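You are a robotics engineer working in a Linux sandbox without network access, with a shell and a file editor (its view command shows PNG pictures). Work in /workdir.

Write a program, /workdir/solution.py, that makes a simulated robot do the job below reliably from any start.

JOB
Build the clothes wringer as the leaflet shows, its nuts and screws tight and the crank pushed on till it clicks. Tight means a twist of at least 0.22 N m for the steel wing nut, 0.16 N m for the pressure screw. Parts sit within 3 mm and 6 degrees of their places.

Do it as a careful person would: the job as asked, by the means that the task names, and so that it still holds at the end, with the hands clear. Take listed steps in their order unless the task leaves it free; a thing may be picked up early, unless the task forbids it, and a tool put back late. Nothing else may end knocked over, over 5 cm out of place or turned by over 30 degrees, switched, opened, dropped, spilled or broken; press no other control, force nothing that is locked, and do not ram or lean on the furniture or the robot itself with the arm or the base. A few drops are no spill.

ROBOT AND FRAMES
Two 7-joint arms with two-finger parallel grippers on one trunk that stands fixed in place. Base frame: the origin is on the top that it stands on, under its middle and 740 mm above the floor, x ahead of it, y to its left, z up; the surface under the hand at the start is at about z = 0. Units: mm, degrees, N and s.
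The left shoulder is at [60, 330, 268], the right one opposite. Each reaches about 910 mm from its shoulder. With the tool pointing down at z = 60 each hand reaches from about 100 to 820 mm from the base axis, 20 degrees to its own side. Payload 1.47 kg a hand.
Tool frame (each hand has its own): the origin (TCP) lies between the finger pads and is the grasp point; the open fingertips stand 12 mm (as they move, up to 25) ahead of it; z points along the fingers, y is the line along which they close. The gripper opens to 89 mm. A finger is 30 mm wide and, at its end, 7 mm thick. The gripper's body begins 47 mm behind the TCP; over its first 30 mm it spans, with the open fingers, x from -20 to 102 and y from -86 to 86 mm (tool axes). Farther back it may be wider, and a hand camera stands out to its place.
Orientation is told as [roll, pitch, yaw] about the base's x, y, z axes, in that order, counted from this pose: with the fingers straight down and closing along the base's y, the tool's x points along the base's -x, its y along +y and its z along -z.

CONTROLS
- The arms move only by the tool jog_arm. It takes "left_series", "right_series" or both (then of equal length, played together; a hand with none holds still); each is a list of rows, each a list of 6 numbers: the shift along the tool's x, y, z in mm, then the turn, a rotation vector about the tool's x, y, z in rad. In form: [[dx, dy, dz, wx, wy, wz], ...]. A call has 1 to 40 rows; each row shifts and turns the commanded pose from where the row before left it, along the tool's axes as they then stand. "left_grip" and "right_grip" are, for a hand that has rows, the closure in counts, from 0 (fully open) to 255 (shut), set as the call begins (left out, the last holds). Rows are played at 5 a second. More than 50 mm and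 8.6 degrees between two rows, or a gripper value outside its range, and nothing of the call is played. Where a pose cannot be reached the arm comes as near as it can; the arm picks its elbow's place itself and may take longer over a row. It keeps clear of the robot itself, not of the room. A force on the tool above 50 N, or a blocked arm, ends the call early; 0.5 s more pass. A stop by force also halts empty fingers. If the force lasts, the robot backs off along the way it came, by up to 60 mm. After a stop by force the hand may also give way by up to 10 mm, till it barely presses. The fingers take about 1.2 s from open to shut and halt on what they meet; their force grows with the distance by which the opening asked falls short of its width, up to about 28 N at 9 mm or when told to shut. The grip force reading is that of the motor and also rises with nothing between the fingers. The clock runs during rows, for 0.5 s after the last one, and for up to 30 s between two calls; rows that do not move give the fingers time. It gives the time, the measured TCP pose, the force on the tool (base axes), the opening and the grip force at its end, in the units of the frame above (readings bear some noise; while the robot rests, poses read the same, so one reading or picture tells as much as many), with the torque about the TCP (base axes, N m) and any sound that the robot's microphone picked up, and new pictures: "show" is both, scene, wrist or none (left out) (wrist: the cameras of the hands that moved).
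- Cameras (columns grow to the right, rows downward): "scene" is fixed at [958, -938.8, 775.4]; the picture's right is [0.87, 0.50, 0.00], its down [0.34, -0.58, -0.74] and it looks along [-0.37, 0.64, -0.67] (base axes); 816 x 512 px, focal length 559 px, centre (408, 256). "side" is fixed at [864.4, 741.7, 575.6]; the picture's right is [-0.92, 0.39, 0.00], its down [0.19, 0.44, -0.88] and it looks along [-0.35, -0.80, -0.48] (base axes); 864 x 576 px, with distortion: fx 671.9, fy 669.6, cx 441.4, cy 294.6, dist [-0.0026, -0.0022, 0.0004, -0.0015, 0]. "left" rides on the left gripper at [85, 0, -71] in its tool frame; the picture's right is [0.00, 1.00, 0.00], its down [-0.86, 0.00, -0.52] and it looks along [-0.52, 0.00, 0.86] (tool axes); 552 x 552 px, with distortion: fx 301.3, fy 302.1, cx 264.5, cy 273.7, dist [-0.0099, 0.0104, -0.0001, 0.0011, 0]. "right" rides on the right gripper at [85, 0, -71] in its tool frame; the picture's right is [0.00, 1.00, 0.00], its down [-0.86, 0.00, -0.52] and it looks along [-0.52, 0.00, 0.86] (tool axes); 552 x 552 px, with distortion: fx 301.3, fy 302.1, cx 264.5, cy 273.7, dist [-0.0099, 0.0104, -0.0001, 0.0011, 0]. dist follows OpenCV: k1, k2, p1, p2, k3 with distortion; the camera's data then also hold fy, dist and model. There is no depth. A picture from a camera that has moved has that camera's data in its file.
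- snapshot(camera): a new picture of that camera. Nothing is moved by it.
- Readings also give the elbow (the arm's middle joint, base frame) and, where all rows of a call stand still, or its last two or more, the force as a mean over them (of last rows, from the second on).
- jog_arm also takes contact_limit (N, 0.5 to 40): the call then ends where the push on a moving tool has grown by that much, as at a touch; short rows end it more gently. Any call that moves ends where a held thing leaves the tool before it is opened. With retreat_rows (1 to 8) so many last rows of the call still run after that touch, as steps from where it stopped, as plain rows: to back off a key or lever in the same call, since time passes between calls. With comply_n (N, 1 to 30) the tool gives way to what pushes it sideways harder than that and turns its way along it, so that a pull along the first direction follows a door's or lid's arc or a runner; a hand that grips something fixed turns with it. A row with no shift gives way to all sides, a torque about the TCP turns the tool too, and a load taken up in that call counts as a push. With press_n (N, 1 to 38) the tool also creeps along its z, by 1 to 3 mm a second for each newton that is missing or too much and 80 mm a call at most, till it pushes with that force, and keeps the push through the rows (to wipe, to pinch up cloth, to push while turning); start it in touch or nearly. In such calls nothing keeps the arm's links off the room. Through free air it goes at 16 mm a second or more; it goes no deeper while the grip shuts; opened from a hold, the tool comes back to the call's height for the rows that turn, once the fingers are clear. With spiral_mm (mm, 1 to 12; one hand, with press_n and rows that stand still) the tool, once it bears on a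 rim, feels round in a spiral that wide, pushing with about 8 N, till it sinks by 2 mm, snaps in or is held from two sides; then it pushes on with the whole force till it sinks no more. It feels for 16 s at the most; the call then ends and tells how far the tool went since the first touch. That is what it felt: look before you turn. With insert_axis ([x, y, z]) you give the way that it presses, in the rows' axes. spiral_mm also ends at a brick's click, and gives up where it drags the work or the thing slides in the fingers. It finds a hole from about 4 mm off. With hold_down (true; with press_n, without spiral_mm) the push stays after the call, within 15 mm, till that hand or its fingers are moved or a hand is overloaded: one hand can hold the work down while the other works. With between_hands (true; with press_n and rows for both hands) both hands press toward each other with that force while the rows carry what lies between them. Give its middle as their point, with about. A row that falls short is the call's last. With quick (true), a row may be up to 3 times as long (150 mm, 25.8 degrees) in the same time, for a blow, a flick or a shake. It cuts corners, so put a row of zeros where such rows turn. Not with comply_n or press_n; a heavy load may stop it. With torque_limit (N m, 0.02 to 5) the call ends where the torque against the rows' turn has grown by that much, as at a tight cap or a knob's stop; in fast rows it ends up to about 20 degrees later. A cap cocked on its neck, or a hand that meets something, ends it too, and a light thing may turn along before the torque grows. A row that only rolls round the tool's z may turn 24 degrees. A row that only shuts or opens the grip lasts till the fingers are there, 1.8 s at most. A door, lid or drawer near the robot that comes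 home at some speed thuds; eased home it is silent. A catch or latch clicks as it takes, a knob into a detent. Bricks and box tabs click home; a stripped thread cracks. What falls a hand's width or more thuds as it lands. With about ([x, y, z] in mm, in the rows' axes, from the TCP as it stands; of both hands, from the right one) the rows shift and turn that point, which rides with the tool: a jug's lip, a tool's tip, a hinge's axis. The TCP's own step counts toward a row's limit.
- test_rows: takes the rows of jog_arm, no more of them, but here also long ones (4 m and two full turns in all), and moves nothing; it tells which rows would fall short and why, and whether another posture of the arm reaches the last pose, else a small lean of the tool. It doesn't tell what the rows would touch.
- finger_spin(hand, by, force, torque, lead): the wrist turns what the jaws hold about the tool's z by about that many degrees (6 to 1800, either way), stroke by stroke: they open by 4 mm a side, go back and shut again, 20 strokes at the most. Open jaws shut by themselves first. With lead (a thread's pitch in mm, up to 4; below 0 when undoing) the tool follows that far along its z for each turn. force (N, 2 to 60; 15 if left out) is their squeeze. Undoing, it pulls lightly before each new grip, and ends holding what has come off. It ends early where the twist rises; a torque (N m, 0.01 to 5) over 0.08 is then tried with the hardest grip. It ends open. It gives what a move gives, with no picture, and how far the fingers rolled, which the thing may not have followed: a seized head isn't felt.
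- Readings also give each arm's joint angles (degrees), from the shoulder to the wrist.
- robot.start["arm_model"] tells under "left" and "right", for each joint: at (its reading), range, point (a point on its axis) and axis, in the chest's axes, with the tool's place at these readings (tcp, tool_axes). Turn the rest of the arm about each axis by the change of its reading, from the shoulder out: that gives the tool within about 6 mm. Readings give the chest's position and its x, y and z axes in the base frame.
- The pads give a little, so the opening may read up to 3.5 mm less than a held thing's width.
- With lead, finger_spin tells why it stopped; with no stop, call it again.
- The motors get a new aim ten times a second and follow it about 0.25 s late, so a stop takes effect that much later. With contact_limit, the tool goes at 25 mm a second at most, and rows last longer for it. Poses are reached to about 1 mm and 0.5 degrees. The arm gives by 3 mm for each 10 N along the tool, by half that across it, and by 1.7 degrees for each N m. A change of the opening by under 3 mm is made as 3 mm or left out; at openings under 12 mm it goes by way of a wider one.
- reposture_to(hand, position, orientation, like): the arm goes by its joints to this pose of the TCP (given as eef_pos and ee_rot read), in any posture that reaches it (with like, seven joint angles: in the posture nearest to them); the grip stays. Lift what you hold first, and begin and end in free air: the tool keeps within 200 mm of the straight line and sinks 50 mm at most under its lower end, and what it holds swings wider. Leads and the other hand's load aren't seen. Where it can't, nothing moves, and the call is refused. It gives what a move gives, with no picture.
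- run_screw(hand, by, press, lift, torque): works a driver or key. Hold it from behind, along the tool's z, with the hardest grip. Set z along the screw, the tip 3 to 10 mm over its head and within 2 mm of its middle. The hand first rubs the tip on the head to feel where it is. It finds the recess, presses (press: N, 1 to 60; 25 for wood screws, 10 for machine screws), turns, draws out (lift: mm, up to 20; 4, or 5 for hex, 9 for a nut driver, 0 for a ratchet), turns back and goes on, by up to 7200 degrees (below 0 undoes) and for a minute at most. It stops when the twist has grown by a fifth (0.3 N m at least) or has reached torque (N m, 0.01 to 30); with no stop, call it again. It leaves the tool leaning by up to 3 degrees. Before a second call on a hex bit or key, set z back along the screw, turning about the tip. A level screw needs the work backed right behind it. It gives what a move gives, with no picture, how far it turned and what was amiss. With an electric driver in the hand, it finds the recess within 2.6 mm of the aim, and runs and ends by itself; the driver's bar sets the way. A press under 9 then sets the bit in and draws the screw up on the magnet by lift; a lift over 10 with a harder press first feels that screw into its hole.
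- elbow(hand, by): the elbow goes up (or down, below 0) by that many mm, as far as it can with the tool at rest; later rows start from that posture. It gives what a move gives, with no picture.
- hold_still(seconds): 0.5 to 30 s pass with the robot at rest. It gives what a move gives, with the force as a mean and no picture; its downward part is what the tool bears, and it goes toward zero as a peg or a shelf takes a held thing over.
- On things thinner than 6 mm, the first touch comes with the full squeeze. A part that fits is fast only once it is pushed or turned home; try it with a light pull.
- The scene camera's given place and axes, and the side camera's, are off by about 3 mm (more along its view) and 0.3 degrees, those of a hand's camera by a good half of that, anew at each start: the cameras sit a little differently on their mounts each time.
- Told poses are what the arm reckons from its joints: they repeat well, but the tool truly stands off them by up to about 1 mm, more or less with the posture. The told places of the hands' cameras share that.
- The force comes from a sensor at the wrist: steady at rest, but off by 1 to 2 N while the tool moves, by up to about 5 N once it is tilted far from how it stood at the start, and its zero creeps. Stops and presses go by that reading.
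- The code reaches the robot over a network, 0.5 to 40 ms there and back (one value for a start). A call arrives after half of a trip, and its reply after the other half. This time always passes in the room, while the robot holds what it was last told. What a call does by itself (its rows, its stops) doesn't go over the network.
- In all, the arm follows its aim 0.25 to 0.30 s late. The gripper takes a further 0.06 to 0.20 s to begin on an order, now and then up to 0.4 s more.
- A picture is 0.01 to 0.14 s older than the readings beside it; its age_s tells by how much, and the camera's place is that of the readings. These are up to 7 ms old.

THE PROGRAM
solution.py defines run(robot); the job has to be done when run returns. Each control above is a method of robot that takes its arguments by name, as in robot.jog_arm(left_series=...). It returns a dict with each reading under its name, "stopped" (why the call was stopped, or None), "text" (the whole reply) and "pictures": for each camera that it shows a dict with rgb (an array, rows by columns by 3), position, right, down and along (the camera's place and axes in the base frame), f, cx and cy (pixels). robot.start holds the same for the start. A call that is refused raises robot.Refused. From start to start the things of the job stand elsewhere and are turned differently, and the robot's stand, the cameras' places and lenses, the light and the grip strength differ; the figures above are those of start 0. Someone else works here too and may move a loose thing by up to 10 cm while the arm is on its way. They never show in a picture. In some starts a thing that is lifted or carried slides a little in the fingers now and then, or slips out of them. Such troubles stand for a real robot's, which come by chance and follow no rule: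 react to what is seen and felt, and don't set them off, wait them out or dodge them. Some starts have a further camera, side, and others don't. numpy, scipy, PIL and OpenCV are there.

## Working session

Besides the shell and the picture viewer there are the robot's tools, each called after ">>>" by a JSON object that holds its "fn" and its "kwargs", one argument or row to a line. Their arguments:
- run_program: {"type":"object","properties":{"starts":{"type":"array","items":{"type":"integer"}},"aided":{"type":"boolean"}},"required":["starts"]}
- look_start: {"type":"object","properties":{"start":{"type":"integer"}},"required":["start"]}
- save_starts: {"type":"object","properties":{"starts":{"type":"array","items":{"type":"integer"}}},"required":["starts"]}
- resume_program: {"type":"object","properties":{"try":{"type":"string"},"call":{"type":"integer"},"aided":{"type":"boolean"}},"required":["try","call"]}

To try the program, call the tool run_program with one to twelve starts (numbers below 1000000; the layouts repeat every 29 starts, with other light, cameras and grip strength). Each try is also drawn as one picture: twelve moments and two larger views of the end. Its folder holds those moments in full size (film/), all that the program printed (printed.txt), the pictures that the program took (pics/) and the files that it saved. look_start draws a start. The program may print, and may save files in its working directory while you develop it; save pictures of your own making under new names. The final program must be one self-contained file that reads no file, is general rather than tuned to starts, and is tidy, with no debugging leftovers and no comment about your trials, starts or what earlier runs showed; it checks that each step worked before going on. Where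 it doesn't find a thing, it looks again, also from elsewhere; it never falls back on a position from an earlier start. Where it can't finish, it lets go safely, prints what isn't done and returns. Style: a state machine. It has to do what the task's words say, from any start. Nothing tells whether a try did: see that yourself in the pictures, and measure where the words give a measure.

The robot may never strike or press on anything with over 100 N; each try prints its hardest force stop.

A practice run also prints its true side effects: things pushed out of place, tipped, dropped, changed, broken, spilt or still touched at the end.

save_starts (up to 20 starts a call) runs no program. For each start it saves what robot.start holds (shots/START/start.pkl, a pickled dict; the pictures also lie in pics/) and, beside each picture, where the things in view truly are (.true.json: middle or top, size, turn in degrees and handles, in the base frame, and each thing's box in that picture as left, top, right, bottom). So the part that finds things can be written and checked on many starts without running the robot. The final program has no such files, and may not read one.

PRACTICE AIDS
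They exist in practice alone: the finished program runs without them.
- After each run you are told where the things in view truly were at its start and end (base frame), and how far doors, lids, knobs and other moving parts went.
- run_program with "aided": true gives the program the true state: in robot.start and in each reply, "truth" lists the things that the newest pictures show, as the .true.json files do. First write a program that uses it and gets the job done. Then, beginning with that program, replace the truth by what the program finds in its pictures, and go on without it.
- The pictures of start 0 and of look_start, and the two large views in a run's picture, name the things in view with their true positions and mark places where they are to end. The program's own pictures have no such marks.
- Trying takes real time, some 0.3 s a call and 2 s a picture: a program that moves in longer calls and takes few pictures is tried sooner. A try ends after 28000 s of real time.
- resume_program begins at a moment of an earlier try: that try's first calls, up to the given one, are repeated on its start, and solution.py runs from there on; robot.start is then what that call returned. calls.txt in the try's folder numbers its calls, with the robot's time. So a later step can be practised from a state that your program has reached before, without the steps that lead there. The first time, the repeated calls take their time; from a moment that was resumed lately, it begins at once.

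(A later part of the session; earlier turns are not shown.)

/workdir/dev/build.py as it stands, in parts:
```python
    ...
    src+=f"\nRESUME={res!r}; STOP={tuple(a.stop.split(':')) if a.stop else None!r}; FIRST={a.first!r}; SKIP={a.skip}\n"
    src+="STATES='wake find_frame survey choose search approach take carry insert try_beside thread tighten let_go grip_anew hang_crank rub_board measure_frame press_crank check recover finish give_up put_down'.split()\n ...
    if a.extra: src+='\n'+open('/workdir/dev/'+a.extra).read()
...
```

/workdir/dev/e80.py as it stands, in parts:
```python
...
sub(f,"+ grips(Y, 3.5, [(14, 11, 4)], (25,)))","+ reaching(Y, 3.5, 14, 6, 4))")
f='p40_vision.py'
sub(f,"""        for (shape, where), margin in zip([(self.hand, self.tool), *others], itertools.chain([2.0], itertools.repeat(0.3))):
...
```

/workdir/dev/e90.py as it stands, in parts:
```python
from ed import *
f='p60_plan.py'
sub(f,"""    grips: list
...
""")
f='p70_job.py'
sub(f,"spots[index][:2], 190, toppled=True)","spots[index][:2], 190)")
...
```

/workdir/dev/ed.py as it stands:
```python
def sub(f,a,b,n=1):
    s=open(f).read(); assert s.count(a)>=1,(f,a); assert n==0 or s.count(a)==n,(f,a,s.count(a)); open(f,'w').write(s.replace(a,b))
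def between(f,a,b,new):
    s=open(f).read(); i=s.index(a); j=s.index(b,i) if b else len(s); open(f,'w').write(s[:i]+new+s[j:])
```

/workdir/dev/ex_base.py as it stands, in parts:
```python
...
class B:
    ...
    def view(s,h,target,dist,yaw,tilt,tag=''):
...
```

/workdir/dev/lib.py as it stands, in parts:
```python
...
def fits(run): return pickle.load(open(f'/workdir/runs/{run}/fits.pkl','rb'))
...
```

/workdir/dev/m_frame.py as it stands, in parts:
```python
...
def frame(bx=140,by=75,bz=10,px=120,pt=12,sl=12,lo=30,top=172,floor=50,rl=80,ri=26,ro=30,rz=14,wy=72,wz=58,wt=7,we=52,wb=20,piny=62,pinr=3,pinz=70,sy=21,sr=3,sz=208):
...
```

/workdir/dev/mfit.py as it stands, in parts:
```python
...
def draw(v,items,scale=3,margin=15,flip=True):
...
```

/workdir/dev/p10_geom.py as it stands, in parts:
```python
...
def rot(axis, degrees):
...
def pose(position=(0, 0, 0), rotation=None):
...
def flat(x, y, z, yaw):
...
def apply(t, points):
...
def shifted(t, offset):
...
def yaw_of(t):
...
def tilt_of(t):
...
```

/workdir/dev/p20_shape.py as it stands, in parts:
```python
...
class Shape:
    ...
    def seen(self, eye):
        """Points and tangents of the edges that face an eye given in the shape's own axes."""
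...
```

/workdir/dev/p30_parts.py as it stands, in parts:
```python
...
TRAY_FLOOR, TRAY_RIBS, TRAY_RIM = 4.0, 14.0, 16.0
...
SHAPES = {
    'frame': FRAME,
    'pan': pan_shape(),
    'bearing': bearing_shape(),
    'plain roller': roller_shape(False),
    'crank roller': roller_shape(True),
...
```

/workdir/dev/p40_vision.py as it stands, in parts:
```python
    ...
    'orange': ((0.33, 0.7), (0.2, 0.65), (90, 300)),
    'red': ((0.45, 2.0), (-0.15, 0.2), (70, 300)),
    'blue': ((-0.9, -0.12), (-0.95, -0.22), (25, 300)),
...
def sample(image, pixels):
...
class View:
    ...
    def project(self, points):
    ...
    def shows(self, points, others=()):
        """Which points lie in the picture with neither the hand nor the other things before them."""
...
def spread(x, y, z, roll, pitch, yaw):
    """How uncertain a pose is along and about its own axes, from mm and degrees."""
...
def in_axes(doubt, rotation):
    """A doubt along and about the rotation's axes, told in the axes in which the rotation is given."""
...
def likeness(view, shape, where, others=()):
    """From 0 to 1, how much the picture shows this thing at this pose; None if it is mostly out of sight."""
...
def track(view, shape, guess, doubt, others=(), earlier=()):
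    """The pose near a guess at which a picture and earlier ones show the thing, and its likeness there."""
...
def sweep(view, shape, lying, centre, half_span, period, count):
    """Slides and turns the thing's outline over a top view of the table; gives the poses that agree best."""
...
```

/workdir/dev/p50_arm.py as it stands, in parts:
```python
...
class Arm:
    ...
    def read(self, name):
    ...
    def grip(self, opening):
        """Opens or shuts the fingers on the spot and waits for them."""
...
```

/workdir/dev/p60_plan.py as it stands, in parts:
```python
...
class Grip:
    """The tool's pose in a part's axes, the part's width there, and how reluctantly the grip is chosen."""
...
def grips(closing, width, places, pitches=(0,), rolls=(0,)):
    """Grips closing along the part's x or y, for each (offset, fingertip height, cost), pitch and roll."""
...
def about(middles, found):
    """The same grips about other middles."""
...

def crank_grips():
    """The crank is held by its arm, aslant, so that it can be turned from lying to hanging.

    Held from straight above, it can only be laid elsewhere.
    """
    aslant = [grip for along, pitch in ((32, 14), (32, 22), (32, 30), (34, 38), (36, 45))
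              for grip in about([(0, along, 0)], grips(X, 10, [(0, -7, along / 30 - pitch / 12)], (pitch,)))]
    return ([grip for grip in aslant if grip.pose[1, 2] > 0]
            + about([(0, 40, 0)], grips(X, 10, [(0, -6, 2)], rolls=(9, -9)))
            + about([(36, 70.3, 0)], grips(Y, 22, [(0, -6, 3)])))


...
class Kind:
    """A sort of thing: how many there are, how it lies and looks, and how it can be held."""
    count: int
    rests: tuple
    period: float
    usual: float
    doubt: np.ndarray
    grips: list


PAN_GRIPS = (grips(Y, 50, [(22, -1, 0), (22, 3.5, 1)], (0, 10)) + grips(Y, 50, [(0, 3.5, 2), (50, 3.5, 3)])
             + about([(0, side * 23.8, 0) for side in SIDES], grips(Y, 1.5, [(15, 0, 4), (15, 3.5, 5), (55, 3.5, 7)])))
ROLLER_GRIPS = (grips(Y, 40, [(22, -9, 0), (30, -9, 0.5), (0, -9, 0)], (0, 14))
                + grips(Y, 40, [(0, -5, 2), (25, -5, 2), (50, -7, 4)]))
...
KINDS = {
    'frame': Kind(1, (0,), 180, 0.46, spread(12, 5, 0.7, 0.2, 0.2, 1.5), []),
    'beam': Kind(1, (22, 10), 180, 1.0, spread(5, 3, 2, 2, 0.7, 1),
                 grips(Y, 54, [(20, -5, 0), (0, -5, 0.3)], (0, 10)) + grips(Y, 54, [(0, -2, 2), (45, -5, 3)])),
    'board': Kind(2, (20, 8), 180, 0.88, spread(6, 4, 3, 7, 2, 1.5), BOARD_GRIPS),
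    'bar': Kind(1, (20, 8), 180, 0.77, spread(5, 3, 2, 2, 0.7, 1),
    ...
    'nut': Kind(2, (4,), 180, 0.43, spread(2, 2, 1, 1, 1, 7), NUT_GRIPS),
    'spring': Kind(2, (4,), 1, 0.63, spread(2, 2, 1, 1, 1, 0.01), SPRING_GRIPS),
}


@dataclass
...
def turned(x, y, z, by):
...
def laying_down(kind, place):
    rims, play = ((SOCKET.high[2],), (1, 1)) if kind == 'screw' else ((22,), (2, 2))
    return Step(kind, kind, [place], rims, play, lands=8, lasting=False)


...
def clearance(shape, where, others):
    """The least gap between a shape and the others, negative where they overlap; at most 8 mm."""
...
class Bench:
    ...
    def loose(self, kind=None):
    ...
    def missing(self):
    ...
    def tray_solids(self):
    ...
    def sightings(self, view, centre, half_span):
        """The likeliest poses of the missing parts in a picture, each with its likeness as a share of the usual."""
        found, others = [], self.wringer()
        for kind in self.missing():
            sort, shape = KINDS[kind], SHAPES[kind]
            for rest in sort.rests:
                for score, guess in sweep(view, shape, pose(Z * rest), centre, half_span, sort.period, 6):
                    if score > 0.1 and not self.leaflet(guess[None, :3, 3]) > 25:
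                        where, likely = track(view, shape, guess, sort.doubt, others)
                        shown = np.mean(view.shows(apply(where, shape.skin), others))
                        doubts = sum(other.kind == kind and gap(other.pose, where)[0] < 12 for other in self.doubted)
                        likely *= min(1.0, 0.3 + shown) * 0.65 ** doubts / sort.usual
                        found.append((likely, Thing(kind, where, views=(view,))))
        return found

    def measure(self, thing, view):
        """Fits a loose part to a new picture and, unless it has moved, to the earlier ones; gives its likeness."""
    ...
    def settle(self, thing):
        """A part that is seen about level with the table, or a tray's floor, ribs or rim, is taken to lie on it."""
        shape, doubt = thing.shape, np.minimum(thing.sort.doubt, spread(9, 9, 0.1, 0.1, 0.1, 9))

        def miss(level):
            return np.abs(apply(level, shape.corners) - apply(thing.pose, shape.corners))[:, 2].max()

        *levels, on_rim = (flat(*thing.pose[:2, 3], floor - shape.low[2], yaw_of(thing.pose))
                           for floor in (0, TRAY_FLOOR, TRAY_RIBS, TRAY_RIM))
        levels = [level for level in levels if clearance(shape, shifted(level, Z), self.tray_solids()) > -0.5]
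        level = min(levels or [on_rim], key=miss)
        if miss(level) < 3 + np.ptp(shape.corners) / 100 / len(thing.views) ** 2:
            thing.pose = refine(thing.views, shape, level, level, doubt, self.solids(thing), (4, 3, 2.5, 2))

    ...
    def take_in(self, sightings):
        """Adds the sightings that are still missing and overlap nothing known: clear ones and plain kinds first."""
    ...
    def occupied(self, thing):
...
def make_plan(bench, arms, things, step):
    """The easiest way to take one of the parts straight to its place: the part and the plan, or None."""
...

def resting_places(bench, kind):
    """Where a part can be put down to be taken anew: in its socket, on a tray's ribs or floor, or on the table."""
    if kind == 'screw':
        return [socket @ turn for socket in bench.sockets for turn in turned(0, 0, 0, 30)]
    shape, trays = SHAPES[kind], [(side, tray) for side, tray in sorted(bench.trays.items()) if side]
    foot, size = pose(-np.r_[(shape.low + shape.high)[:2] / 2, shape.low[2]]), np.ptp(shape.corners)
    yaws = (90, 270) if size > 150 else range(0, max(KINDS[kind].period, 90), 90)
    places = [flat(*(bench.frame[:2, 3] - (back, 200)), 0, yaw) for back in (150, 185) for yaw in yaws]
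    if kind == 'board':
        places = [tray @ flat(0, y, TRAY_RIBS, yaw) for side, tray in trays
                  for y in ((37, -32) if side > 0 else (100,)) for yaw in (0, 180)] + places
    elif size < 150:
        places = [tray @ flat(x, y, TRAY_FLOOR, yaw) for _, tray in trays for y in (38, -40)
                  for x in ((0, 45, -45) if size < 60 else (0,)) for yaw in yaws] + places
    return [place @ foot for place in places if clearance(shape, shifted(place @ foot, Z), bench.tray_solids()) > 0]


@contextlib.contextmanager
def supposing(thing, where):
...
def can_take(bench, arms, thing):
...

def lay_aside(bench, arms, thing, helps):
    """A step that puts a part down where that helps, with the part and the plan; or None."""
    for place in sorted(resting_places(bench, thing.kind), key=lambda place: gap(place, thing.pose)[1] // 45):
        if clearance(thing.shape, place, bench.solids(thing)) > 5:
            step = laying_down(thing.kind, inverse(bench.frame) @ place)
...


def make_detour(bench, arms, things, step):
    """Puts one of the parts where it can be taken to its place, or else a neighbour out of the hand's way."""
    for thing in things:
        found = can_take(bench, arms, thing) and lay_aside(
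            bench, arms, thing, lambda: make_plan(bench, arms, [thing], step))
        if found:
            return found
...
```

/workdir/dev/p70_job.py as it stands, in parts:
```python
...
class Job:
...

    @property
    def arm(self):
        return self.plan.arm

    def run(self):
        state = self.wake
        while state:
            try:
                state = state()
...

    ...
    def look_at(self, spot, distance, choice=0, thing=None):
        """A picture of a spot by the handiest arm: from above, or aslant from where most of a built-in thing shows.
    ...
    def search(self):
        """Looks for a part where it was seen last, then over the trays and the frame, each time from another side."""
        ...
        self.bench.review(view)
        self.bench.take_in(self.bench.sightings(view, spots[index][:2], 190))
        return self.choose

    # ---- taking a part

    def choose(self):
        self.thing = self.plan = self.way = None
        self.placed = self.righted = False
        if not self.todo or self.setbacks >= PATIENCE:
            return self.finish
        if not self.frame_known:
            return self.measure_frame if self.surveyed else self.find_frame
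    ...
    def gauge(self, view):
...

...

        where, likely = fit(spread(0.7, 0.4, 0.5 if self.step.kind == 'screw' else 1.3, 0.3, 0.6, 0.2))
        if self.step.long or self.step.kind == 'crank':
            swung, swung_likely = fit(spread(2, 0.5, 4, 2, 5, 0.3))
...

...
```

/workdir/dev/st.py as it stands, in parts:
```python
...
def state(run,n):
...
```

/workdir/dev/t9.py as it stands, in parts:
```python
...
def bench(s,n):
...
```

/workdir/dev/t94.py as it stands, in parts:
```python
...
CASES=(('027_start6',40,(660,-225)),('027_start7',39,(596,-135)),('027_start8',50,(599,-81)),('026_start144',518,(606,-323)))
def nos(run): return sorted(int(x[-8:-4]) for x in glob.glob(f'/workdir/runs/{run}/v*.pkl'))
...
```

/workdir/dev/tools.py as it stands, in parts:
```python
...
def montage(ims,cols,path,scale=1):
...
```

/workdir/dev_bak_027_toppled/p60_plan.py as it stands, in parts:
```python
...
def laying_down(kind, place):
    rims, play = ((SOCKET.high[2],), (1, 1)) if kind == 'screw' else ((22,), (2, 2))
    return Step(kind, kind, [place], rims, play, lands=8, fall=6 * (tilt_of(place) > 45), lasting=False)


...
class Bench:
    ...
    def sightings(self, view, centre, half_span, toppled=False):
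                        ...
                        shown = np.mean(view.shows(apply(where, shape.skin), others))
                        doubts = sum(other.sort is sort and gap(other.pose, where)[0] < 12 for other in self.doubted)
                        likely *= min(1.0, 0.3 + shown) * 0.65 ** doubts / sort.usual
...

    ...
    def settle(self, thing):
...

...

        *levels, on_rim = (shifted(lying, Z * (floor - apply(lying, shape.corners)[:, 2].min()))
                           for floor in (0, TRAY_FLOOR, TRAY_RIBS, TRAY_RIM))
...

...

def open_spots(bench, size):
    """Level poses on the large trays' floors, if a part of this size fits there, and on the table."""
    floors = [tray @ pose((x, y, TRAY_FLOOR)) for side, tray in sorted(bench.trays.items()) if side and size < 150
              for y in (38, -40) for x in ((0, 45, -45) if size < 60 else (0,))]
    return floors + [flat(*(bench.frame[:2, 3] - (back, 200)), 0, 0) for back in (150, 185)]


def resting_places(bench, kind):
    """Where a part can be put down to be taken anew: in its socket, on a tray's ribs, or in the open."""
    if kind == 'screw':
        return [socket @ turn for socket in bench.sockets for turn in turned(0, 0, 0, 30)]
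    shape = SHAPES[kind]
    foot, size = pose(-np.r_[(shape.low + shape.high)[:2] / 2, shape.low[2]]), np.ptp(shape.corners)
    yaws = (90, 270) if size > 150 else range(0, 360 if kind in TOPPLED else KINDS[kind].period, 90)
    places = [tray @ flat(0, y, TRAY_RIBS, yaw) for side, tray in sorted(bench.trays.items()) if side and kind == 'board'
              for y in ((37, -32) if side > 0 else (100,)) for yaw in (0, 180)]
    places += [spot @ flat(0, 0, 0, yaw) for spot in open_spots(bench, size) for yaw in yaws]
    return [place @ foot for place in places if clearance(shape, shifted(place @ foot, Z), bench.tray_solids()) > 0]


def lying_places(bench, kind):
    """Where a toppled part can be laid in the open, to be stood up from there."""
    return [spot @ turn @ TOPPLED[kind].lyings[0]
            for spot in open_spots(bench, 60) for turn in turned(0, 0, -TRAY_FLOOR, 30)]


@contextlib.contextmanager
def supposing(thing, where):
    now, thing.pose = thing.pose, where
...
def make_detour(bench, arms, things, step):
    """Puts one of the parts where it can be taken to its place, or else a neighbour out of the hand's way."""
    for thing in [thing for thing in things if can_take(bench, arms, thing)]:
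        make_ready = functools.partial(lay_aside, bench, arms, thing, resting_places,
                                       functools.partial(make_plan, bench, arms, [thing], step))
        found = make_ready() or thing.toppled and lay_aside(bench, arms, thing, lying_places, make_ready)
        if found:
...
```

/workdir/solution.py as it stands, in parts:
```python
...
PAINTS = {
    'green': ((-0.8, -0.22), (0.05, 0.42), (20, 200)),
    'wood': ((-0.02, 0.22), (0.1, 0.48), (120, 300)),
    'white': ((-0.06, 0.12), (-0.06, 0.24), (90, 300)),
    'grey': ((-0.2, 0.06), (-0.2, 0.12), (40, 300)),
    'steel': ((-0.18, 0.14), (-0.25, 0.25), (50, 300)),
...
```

View /workdir/pics/m.png

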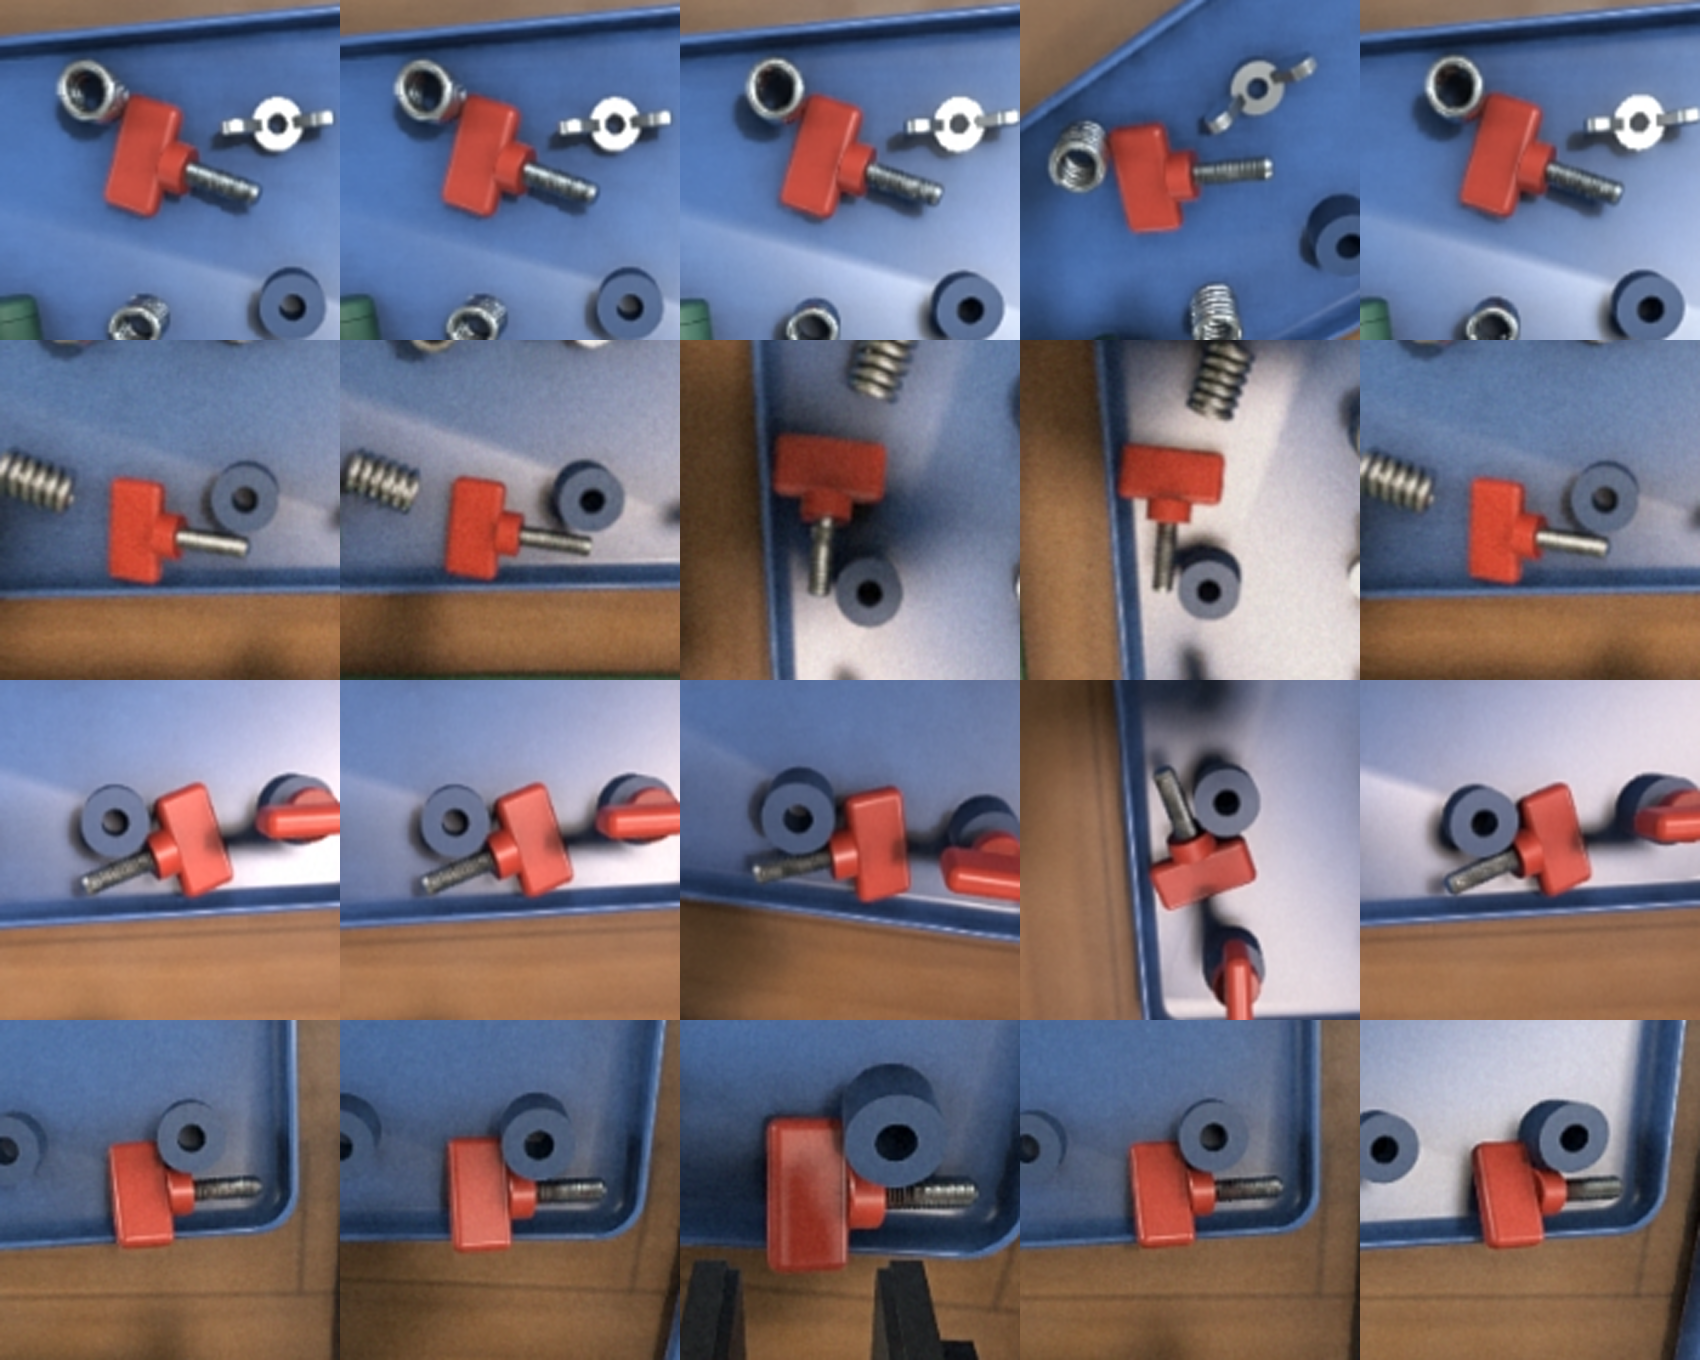

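```bash
cd /workdir/dev; cat > t95.py <<'EOF'
from t94 import *
def col(v,sh,w,others=()):
    P=apply(w,sh.inner); ok=v.shows(P,others)
    if ok.sum()<2: return None
    sm=cv2.GaussianBlur(v.rgb,(0,0),1.0)+2; c=sample(sm,v.project(P[ok])); r,g,b=np.log(c).T
    return np.c_[r-g,g-b,c.max(1)]
sh=SHAPES['screw']; ALL=[]
for f in sorted(glob.glob('/workdir/runs/02[678]_start*/fits.pkl')):
    run=f.split('/')[-2]; seen={}
    for q in fits(run):
        if q['kind']=='screw' and q['state'][0] in('survey','approach','check','carry') and tilt_of(q['where'])<20: seen[q['no']]=q
    C=[col(view(run,n),sh,q['where']) for n,q in seen.items()]; C=[c for c in C if c is not None]
    if C: C=np.vstack(C); ALL.append(C); print(run,len(C),*np.percentile(C,[10,50,90],axis=0).T.round(2))
ALL=np.vstack(ALL)
def member(C,p): return np.prod([np.clip(1+np.minimum(C[:,i]-p[i][0],p[i][1]-C[:,i])/s,0,1) for i,s in enumerate((.08,.1,25))],0).mean()
for p in (PAINTS['red'],((0.62,2),(-.15,.7),(70,300)),((0.55,2),(-.15,.45),(70,300)),((0.7,2),(-.15,.7),(70,300))): print(p,member(ALL,p))
for run,no,c in CASES:
    v=view(run,no); px=v.project(np.array([[*c,12.]]))[0].astype(int); sm=cv2.GaussianBlur(v.rgb,(0,0),1.0)+2
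    im=sm[px[1]-40:px[1]+40,px[0]-40:px[0]+40].reshape(-1,3); r,g,b=np.log(im).T; m=(r-g>.62)
    print(run,m.sum(),*np.percentile(np.c_[r-g,g-b,im.max(1)][m],[10,50,90],axis=0).T.round(2))
    t=sm[px[1]+75:px[1]+95,px[0]-40:px[0]+40].reshape(-1,3); r,g,b=np.log(t).T; print('   table?',np.median(r-g).round(2),np.median(g-b).round(2))
EOF
python t95.py
```

```text
026_start116 76 [0.54 0.8  1.01] [0.11 0.2  0.47] [ 36.3  159.56 241.96]
026_start119 90 [0.61 0.86 1.05] [0.18 0.34 0.48] [ 40.85 168.05 225.46]
026_start120 69 [0.52 0.76 0.95] [0.03 0.1  0.26] [ 24.36 153.36 216.74]
026_start121 80 [0.63 0.9  1.1 ] [0.15 0.25 0.4 ] [ 21.28 122.93 192.43]
026_start123 73 [0.49 0.76 0.91] [0.07 0.15 0.41] [ 27.68 164.81 232.36]
026_start125 81 [0.58 0.83 0.98] [0.07 0.15 0.33] [ 35.62 131.44 184.9 ]
026_start127 72 [0.67 0.9  1.01] [0.13 0.23 0.33] [ 42.63 149.85 200.8 ]
026_start130 72 [0.57 0.87 1.06] [0.15 0.25 0.4 ] [ 23.   150.22 205.41]
026_start132 96 [0.54 0.84 0.97] [0.1  0.22 0.44] [ 55.58 197.   244.74]
026_start133 77 [0.49 0.71 0.84] [0.02 0.08 0.31] [ 29.71 139.78 201.36]
026_start138 76 [0.54 0.81 0.94] [0.06 0.14 0.27] [ 37.86 152.99 220.85]
026_start144 64 [0.61 0.84 1.01] [0.14 0.22 0.33] [106.65 173.61 212.58]
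027_start10 7 [0.65 0.68 0.84] [0.11 0.13 0.14] [170.01 209.71 216.15]
027_start11 14 [0.71 0.8  0.95] [0.04 0.12 0.19] [106.08 180.33 207.39]
027_start6 35 [0.55 0.74 0.9 ] [0.01 0.07 0.15] [ 99.77 185.74 222.87]
027_start7 21 [0.53 0.79 0.94] [0.13 0.18 0.25] [139.78 213.26 242.25]
027_start8 49 [0.55 0.83 0.96] [0.08 0.12 0.16] [129.25 182.28 241.04]
027_start9 7 [0.72 0.75 0.92] [0.17 0.19 0.2 ] [186.52 228.93 235.66]
028_start146 96 [0.55 0.79 0.97] [0.09 0.15 0.37] [ 39.2  151.97 223.54]
028_start147 72 [0.53 0.84 0.96] [0.05 0.16 0.26] [ 51.65 197.24 238.46]
028_start151 94 [0.47 0.77 0.93] [0.07 0.2  0.42] [ 39.11 153.17 219.4 ]
028_start153 74 [0.61 0.84 1.01] [0.1  0.14 0.34] [ 30.   163.33 235.26]
028_start155 83 [0.58 0.84 1.04] [0.14 0.31 0.45] [ 47.6  154.28 239.19]
028_start157 78 [0.49 0.82 0.93] [0.06 0.2  0.33] [ 32.96 154.87 196.65]
028_start158 76 [0.58 0.84 1.03] [0.14 0.28 0.4 ] [ 24.19 144.2  223.19]
028_start160 76 [0.53 0.82 0.99] [0.05 0.14 0.25] [ 18.1  147.47 211.6 ]
028_start163 79 [0.47 0.74 0.92] [0.08 0.2  0.46] [ 33.35 132.52 232.63]
028_start164 76 [0.56 0.79 0.96] [0.14 0.23 0.38] [ 39.16 158.73 238.95]
028_start165 69 [0.56 0.78 0.93] [0.07 0.16 0.29] [ 15.76 105.57 193.07]
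028_start166 72 [0.63 0.87 1.04] [0.12 0.23 0.39] [ 44.12 138.14 220.32]
((0.45, 2.0), (-0.15, 0.2), (70, 300)) 0.58121926
((0.62, 2), (-0.15, 0.7), (70, 300)) 0.7327715
((0.55, 2), (-0.15, 0.45), (70, 300)) 0.77879775
((0.7, 2), (-0.15, 0.7), (70, 300)) 0.6540323
027_start6 1145 [0.75 0.9  0.94] [0.01 0.15 0.18] [144.36 187.99 200.61]
   table? -0.31 -0.39
027_start7 988 [0.78 1.01 1.06] [0.06 0.3  0.34] [155.37 205.57 215.05]
   table? -0.35 0.3
027_start8 947 [0.64 0.71 0.93] [0.04 0.11 0.15] [143.95 236.74 255.3 ]
   table? 0.33 0.32
026_start144 1038 [0.71 0.87 0.92] [0.12 0.2  0.23] [146.36 193.11 216.64]
   table? 0.29 0.39
```

```bash
cd /workdir/dev; cat > e91.py <<'EOF'
from ed import *
sub('p40_vision.py',"'red': ((0.45, 2.0), (-0.15, 0.2), (70, 300)),","'red': ((0.55, 2.0), (-0.15, 0.4), (70, 300)),")
f='p60_plan.py'
sub(f,"""    doubt: np.ndarray
    grips: list
""","""    doubt: np.ndarray
    grips: list
    tilt: float = 0.0

    def lying(self, height):
        return pose(Z * height, rot(X, self.tilt))
""")
sub(f,'''def crank_grips():''','''def fallen_grips():
    """Grips for a screw on its side: from above to get it into the open, and aslant to stand it up from there."""
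    found = (about([(0, -41, 0)], grips(X, 36, [(0, -3.5, 0), (0, -1, 1), (12, -2, 2)], (0, 12), (0, 12, -12, 24, -24)))
             + about([(0, -41, 0)], grips(Y, 18, [(25, -4, 3), (25, -1, 4)], rolls=(0, 12, -12)))
             + about([(0, -25, 0)], grips(Y, 50, [(0, -3, 3), (10, -3, 4)]))
             + about([(0, -5, 0), (0, 2, 0)], grips(X, 8, [(0, -3, 3)], (0, 12), (0, 20, -20)))
             + about([(0, -32, 0)], grips(X, 36, [(0, -5, 0), (0, -3.5, 1)], (38, 43))))
    return [Grip(pose(rotation=rot(X, -90)) @ grip.pose, grip.width, grip.cost) for grip in found]


def crank_grips():''')
sub(f,"""SPRING_GRIPS),
}
""","""SPRING_GRIPS),
}
FALLEN_SCREW = Kind(0, (18,), 360, 0.45, spread(4, 4, 4, 8, 6, 15), fallen_grips(), tilt=102)
""")
sub(f,"lands=8, lasting=False)","lands=8, fall=6 * (tilt_of(place) > 45), lasting=False)")
sub(f,"""    @property
    def sort(self):
        return KINDS[self.kind]
""","""    @property
    def fallen(self):
        return self.kind == 'screw' and tilt_of(self.pose) > 45

    @property
    def sort(self):
        return FALLEN_SCREW if self.fallen else KINDS[self.kind]
""")
sub(f,"""        for kind in self.missing():
            sort, shape = KINDS[kind], SHAPES[kind]
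            for rest in sort.rests:
                for score, guess in sweep(view, shape, pose(Z * rest), centre, half_span, sort.period, 6):""",
"""        sorts = [*KINDS.items(), ('screw', FALLEN_SCREW)] if self.sockets else KINDS.items()
        for kind, sort in sorts:
            shape = SHAPES[kind]
            for rest in sort.rests if kind in self.missing() else ():
                for score, guess in sweep(view, shape, sort.lying(rest), centre, half_span, sort.period, 6):""")
sub(f,"other.kind == kind and gap","other.sort is sort and gap")
sub(f,"""        shape, doubt = thing.shape, np.minimum(thing.sort.doubt, spread(9, 9, 0.1, 0.1, 0.1, 9))
""","""        shape, lying = thing.shape, flat(*thing.pose[:3, 3], yaw_of(thing.pose)) @ thing.sort.lying(0)
        doubt = np.minimum(thing.sort.doubt, in_axes(spread(9, 9, 0.1, 0.1, 0.1, 9), rot(X, 90 * thing.fallen)))
""")
sub(f,"(flat(*thing.pose[:2, 3], floor - shape.low[2], yaw_of(thing.pose))","(shifted(lying, Z * (floor - apply(lying, shape.corners)[:, 2].min()))")
s=open(f).read()
a=s.index("def resting_places("); b=s.index("@contextlib.contextmanager")
s=s[:a]+'''def open_spots(bench, size):
    """Level poses on the large trays' floors, if a part of this size fits there, and on the table."""
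    floors = [tray @ pose((x, y, TRAY_FLOOR)) for side, tray in sorted(bench.trays.items()) if side and size < 150
              for y in (38, -40) for x in ((0, 45, -45) if size < 60 else (0,))]
    return floors + [flat(*(bench.frame[:2, 3] - (back, 200)), 0, 0) for back in (150, 185)]


def resting_places(bench, kind):
    """Where a part can be put down to be taken anew: in its socket, on a tray's ribs, or in the open."""
    if kind == 'screw':
        return [socket @ turn for socket in bench.sockets for turn in turned(0, 0, 0, 30)]
    shape, places = SHAPES[kind], []
    foot, size = pose(-np.r_[(shape.low + shape.high)[:2] / 2, shape.low[2]]), np.ptp(shape.corners)
    if kind == 'board':
        places = [tray @ flat(0, y, TRAY_RIBS, yaw) for side, tray in sorted(bench.trays.items()) if side
                  for y in ((37, -32) if side > 0 else (100,)) for yaw in (0, 180)]
    yaws = (90, 270) if size > 150 else range(0, max(KINDS[kind].period, 90), 90)
    places += [spot @ flat(0, 0, 0, yaw) for spot in open_spots(bench, size) for yaw in yaws]
    return [place @ foot for place in places if clearance(shape, shifted(place @ foot, Z), bench.tray_solids()) > 0]


def lying_places(bench):
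    """Where a fallen screw can be laid in the open, to be stood up from there."""
    lying = shifted(FALLEN_SCREW.lying(FALLEN_SCREW.rests[0] - TRAY_FLOOR), Y * 25)
    return [spot @ turn @ lying for spot in open_spots(bench, 60) for turn in turned(0, 0, 0, 30)]


'''+s[b:]
open(f,'w').write(s)
sub(f,'''def lay_aside(bench, arms, thing, helps):
    """A step that puts a part down where that helps, with the part and the plan; or None."""
    for place in sorted(resting_places(bench, thing.kind), key''','''def lay_aside(bench, arms, thing, helps, places=None):
    """A step that puts a part down where that helps, with the part and the plan; or None."""
    for place in sorted(places or resting_places(bench, thing.kind), key''')
sub(f,"""    for thing in things:
        found = can_take(bench, arms, thing) and lay_aside(
            bench, arms, thing, lambda: make_plan(bench, arms, [thing], step))
""","""    for thing in [thing for thing in things if can_take(bench, arms, thing)]:
        make_ready = functools.partial(lay_aside, bench, arms, thing, lambda: make_plan(bench, arms, [thing], step))
        found = make_ready() or thing.fallen and lay_aside(bench, arms, thing, make_ready, lying_places(bench))
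""")
f='p70_job.py'
sub(f," or self.step.kind == 'crank':"," or self.step.kind == 'crank' or self.thing.fallen:")
sub(f,"""        self.bench.take_in(self.bench.sightings(view, spots[index][:2], 190))
        return self.choose
""","""        self.bench.take_in(self.bench.sightings(view, spots[index][:2], 190))
        return self.size_up if any(thing.fallen for thing in self.bench.loose()) else self.choose

    def size_up(self):
        \"\"\"Looks at a fallen screw from further sides, as it may lie aslant on something.\"\"\"
        self.setbacks += 1
        for thing in self.bench.loose():
            for choice in (0, 3) if thing.fallen else ():
                self.bench.measure(thing, self.look_at(apply(thing.pose, Z * 30), 190, choice, thing))
        return self.choose
""")
sub('build.py',"search approach","search size_up approach")
EOF
python e91.py; awk 'length>120 {print FILENAME": "FNR}' p*.py
cat > t96.py <<'EOF'
from t94 import *
import re
sh=SHAPES['screw']; ims=[]
for run,no,c in CASES:
    vs=[(n,view(run,n)) for n in nos(run) if n>=no]; vs=[(n,v) for n,v in vs if v.shows(np.array([[*c,12.]])).all() and np.linalg.norm(v.pose[:3,3]-(*c,12))<330]
    j=state(run,no); b=j.bench; n0=int(re.search(r'\[(\d+) t=\d+ r=\d+\] choose',open(f'/workdir/runs/{run}/log.txt').read())[1])
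    b.sockets=[t.pose for t in state(run,n0).bench.loose('screw')]
    b.things=[t for t in b.things if not(t.kind=='screw' and t.seat is None and np.linalg.norm(t.pose[:2,3]-c)<40) and not (t.kind=='spring' and tilt_of(t.pose)>45)]; b.doubted=[]
    b.missing=lambda:['screw']
    print(run)
    for n,v in vs:
        sg=[(l,t) for l,t in b.sightings(v,c,190) if not b.occupied(t)]; sg.sort(key=lambda s:-s[0])
        print('  ',n,[(round(float(l),2),'F' if t.fallen else 'U',apply(t.pose,Z*40).round().tolist(),round(yaw_of(t.pose)),round(tilt_of(t.pose))) for l,t in sg[:3]])
        if n==no: th=sg[0][1]
    w=track(vs[0][1],sh,th.pose,FALLEN_SCREW.doubt,(),[v for _,v in vs[1:]])[0]; w=track(vs[0][1],sh,w,FALLEN_SCREW.doubt,(),[v for _,v in vs[1:]])[0]
    print('  joint',w[:3,3],'tilt',tilt_of(w),'roll',np.degrees(np.arcsin(w[2,0])),'bottom',apply(w,sh.corners)[:,2].min(),[round(likeness(v,sh,w) or 0,2) for _,v in vs])
    for v in (vs[0][1],vs[-1][1]): ims.append(cv2.resize(draw(v,[(sh,w)],6,10),(380,380)))
    pickle.dump(w,open(f'/tmp/{run}_w.pkl','wb'))
montage(ims,4,'/workdir/pics/m.png')
EOF
python t96.py
```

```text
027_start6
   40 [(1.05, 'F', [666.0, -216.0, 7.0], 151, 104), (1.0, 'F', [666.0, -216.0, 7.0], 153, 102), (0.53, 'U', [664.0, -218.0, 44.0], 153, 0)]
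   42 [(1.06, 'F', [666.0, -216.0, 7.0], 151, 104), (0.99, 'F', [666.0, -216.0, 7.0], 153, 102), (0.51, 'U', [675.0, -225.0, 44.0], 162, 1)]
   44 [(1.11, 'F', [666.0, -217.0, 8.0], 153, 101), (0.98, 'F', [666.0, -217.0, 6.0], 153, 103), (0.65, 'U', [663.0, -214.0, 44.0], 143, 0)]
   47 [(1.05, 'F', [666.0, -212.0, 10.0], 154, 100), (0.7, 'U', [683.0, -221.0, 44.0], 17, 1), (0.56, 'F', [667.0, -210.0, 12.0], -26, 95)]
   51 [(1.08, 'F', [666.0, -217.0, 8.0], 153, 101), (0.8, 'F', [665.0, -216.0, 13.0], 161, 99), (0.68, 'U', [663.0, -213.0, 44.0], 143, 0)]
   53 [(1.09, 'F', [666.0, -217.0, 8.0], 153, 102), (0.64, 'U', [663.0, -213.0, 44.0], 143, 0), (0.61, 'F', [664.0, -215.0, 9.0], 166, 100)]
   64 [(1.0, 'F', [666.0, -216.0, 9.0], 153, 103), (0.62, 'U', [658.0, -209.0, 44.0], 152, 1), (0.55, 'U', [665.0, -214.0, 44.0], 169, 0)]
   66 [(0.96, 'F', [666.0, -217.0, 7.0], 153, 103), (0.96, 'F', [666.0, -217.0, 7.0], 153, 103), (0.68, 'U', [663.0, -214.0, 44.0], 143, 0)]
  joint [ 648.96 -251.69   16.31] tilt 102.50108737401561 roll 5.062795616045795 bottom 0.30189331652475104 [0.45, 0.45, 0.48, -0.05, 0.47, 0.46, 0.45, 0.47]
027_start7
   39 [(1.01, 'F', [588.0, -122.0, 6.0], 176, 101), (0.56, 'U', [603.0, -126.0, 44.0], 2, 0), (0.51, 'F', [587.0, -117.0, 3.0], -4, 112)]
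   41 [(1.2, 'F', [587.0, -123.0, 5.0], 177, 103), (0.79, 'F', [590.0, -123.0, 9.0], 169, 98), (0.61, 'U', [606.0, -122.0, 44.0], -4, 1)]
   53 [(1.14, 'F', [589.0, -123.0, 11.0], 176, 101), (0.68, 'U', [590.0, -121.0, 44.0], 155, 0), (0.65, 'U', [590.0, -120.0, 44.0], -2, 0)]
   55 [(1.37, 'F', [588.0, -124.0, 7.0], 177, 102), (1.22, 'F', [588.0, -123.0, 8.0], 170, 102), (0.59, 'U', [600.0, -116.0, 44.0], 84, 0)]
  joint [ 585.63 -161.88   18.15] tilt 101.56628468173915 roll -5.63295093175632 bottom 2.753490821966528 [0.43, 0.52, 0.51, 0.59]
027_start8
   50 [(1.1, 'F', [602.0, -88.0, 7.0], 18, 103), (0.78, 'U', [602.0, -77.0, 44.0], 10, 1), (0.76, 'U', [602.0, -77.0, 44.0], 13, 1)]
   52 [(1.0, 'F', [602.0, -88.0, 7.0], 17, 108), (0.79, 'U', [603.0, -77.0, 44.0], 10, 1), (0.77, 'U', [603.0, -77.0, 44.0], 13, 1)]
   54 [(1.04, 'F', [599.0, -89.0, 4.0], 15, 99), (0.68, 'U', [619.0, -85.0, 44.0], 3, 1), (0.57, 'F', [598.0, -85.0, 7.0], -174, 105)]
   58 [(1.03, 'F', [602.0, -88.0, 7.0], 18, 102), (1.02, 'F', [602.0, -88.0, 8.0], 17, 103), (0.88, 'U', [600.0, -81.0, 44.0], 15, 1)]
   60 [(0.95, 'F', [601.0, -89.0, 6.0], 17, 103), (0.73, 'F', [601.0, -89.0, 5.0], 23, 102), (0.6, 'U', [605.0, -80.0, 44.0], 18, 2)]
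   71 [(1.07, 'F', [602.0, -89.0, 6.0], 17, 105), (1.06, 'F', [602.0, -88.0, 7.0], 18, 103), (0.94, 'U', [600.0, -81.0, 44.0], 15, 1)]
   73 [(0.98, 'F', [602.0, -89.0, 7.0], 18, 104), (0.69, 'U', [600.0, -71.0, 44.0], 15, 1), (0.68, 'U', [600.0, -69.0, 44.0], 18, 1)]
  joint [590.28 -50.74  18.46] tilt 103.45547227597189 roll -1.0270874187070589 bottom 2.9038396040907877 [0.46, 0.46, 0.42, 0.46, 0.43, 0.49, 0.4]
026_start144
   518 [(1.06, 'F', [607.0, -314.0, 20.0], -177, 90), (0.71, 'F', [606.0, -314.0, 15.0], 177, 90), (0.67, 'U', [608.0, -310.0, 44.0], 3, 0)]
   520 [(1.0, 'F', [604.0, -314.0, 8.0], -173, 97), (0.78, 'F', [604.0, -315.0, 13.0], -175, 96), (0.67, 'U', [622.0, -311.0, 44.0], 23, 0)]
   522 [(0.96, 'F', [607.0, -313.0, 20.0], -174, 88), (0.76, 'F', [597.0, -317.0, 6.0], -175, 103), (0.71, 'F', [603.0, -311.0, 16.0], 5, 94)]
   527 [(1.1, 'F', [606.0, -314.0, 17.0], -176, 90), (0.81, 'F', [605.0, -314.0, 12.0], 179, 92), (0.68, 'F', [612.0, -313.0, 23.0], -168, 91)]
   529 [(0.87, 'F', [605.0, -315.0, 10.0], -168, 103), (0.83, 'F', [605.0, -319.0, 4.0], -169, 109), (0.46, 'U', [618.0, -307.0, 44.0], 70, 0)]
   539 [(1.05, 'F', [606.0, -317.0, 4.0], -175, 104), (0.94, 'F', [607.0, -317.0, 5.0], -162, 100), (0.73, 'U', [612.0, -308.0, 44.0], -8, 1)]
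   541 [(0.98, 'F', [606.0, -317.0, 9.0], -179, 95), (0.82, 'F', [607.0, -320.0, 2.0], -159, 111), (0.6, 'F', [610.0, -317.0, 4.0], -142, 109)]
  joint [ 608.06 -353.12   11.84] tilt 84.95330909933367 roll 24.785047675318598 bottom 3.7640359339468787 [0.5, 0.47, 0.42, 0.53, 0.55, 0.49, 0.49]
```

```bash
cd /workdir/dev; ls; wc -l p*.py; diff -rq /workdir/dev /workdir/dev_bak_029safe | head -30
```

```text
build.py
crop.py
crops.py
e1.py
e2.py
e3.py
e4.py
e80.py
e90.py
e91.py
ed.py
ev1.py
ev2.py
ev3.py
ex1.py
ex2.py
ex_base.py
fake.py
frame.pkl
fz.sh
lay.py
lg.sh
lib.py
m2.py
m3.py
m4.py
m5.py
m6.py
m_frame.py
mfit.py
old1
old2
old3
p10_geom.py
p20_shape.py
p30_parts.py
p40_vision.py
p50_arm.py
p60_plan.py
p65_way.py
p70_job.py
show.py
st.py
t1.py
t10.py
t11.py
t12.py
t13.py
t14.py
t15.py
t16.py
t17.py
t18.py
t19.py
t2.py
t20.py
t21.py
t22.py
t23.py
t24.py
t25.py
t26.py
t27.py
t28.py
t3.py
t30.py
t31.py
t32.py
t33.py
t34.py
t35.py
t36.py
t37.py
t38.py
t39.py
t4.py
t40.py
t41.py
t42.py
t43.py
t44.py
t45.py
t46.py
t47.py
t48.py
t49.py
t5.py
t50.py
t51.py
t52.py
t53.py
t54.py
t55.py
t56.py
t57.py
t58.py
t59.py
t6.py
t60.py
t61.py
t62.py
t63.py
t7.py
t70.py
t71.py
t72.py
t73.py
t74.py
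t75.py
t76.py
t77.py
t78.py
t79.py
t8.py
t80.py
t81.py
t82.py
t83.py
t84.py
t85.py
t9.py
t90.py
t91.py
t92.py
t93.py
t94.py
t95.py
t96.py
tail.py
tools.py
why.py
x1.py
x2.py
x3.py
x4.py
x5.py
    81 p10_geom.py
   146 p20_shape.py
   145 p30_parts.py
   275 p40_vision.py
   228 p50_arm.py
   551 p60_plan.py
   205 p65_way.py
   551 p70_job.py
  2182 total
Files /workdir/dev/build.py and /workdir/dev_bak_029safe/build.py differ
Only in /workdir/dev: e91.py
Files /workdir/dev/p40_vision.py and /workdir/dev_bak_029safe/p40_vision.py differ
Files /workdir/dev/p60_plan.py and /workdir/dev_bak_029safe/p60_plan.py differ
Files /workdir/dev/p70_job.py and /workdir/dev_bak_029safe/p70_job.py differ
Only in /workdir/dev: t94.py
Only in /workdir/dev: t95.py
Only in /workdir/dev: t96.py
```

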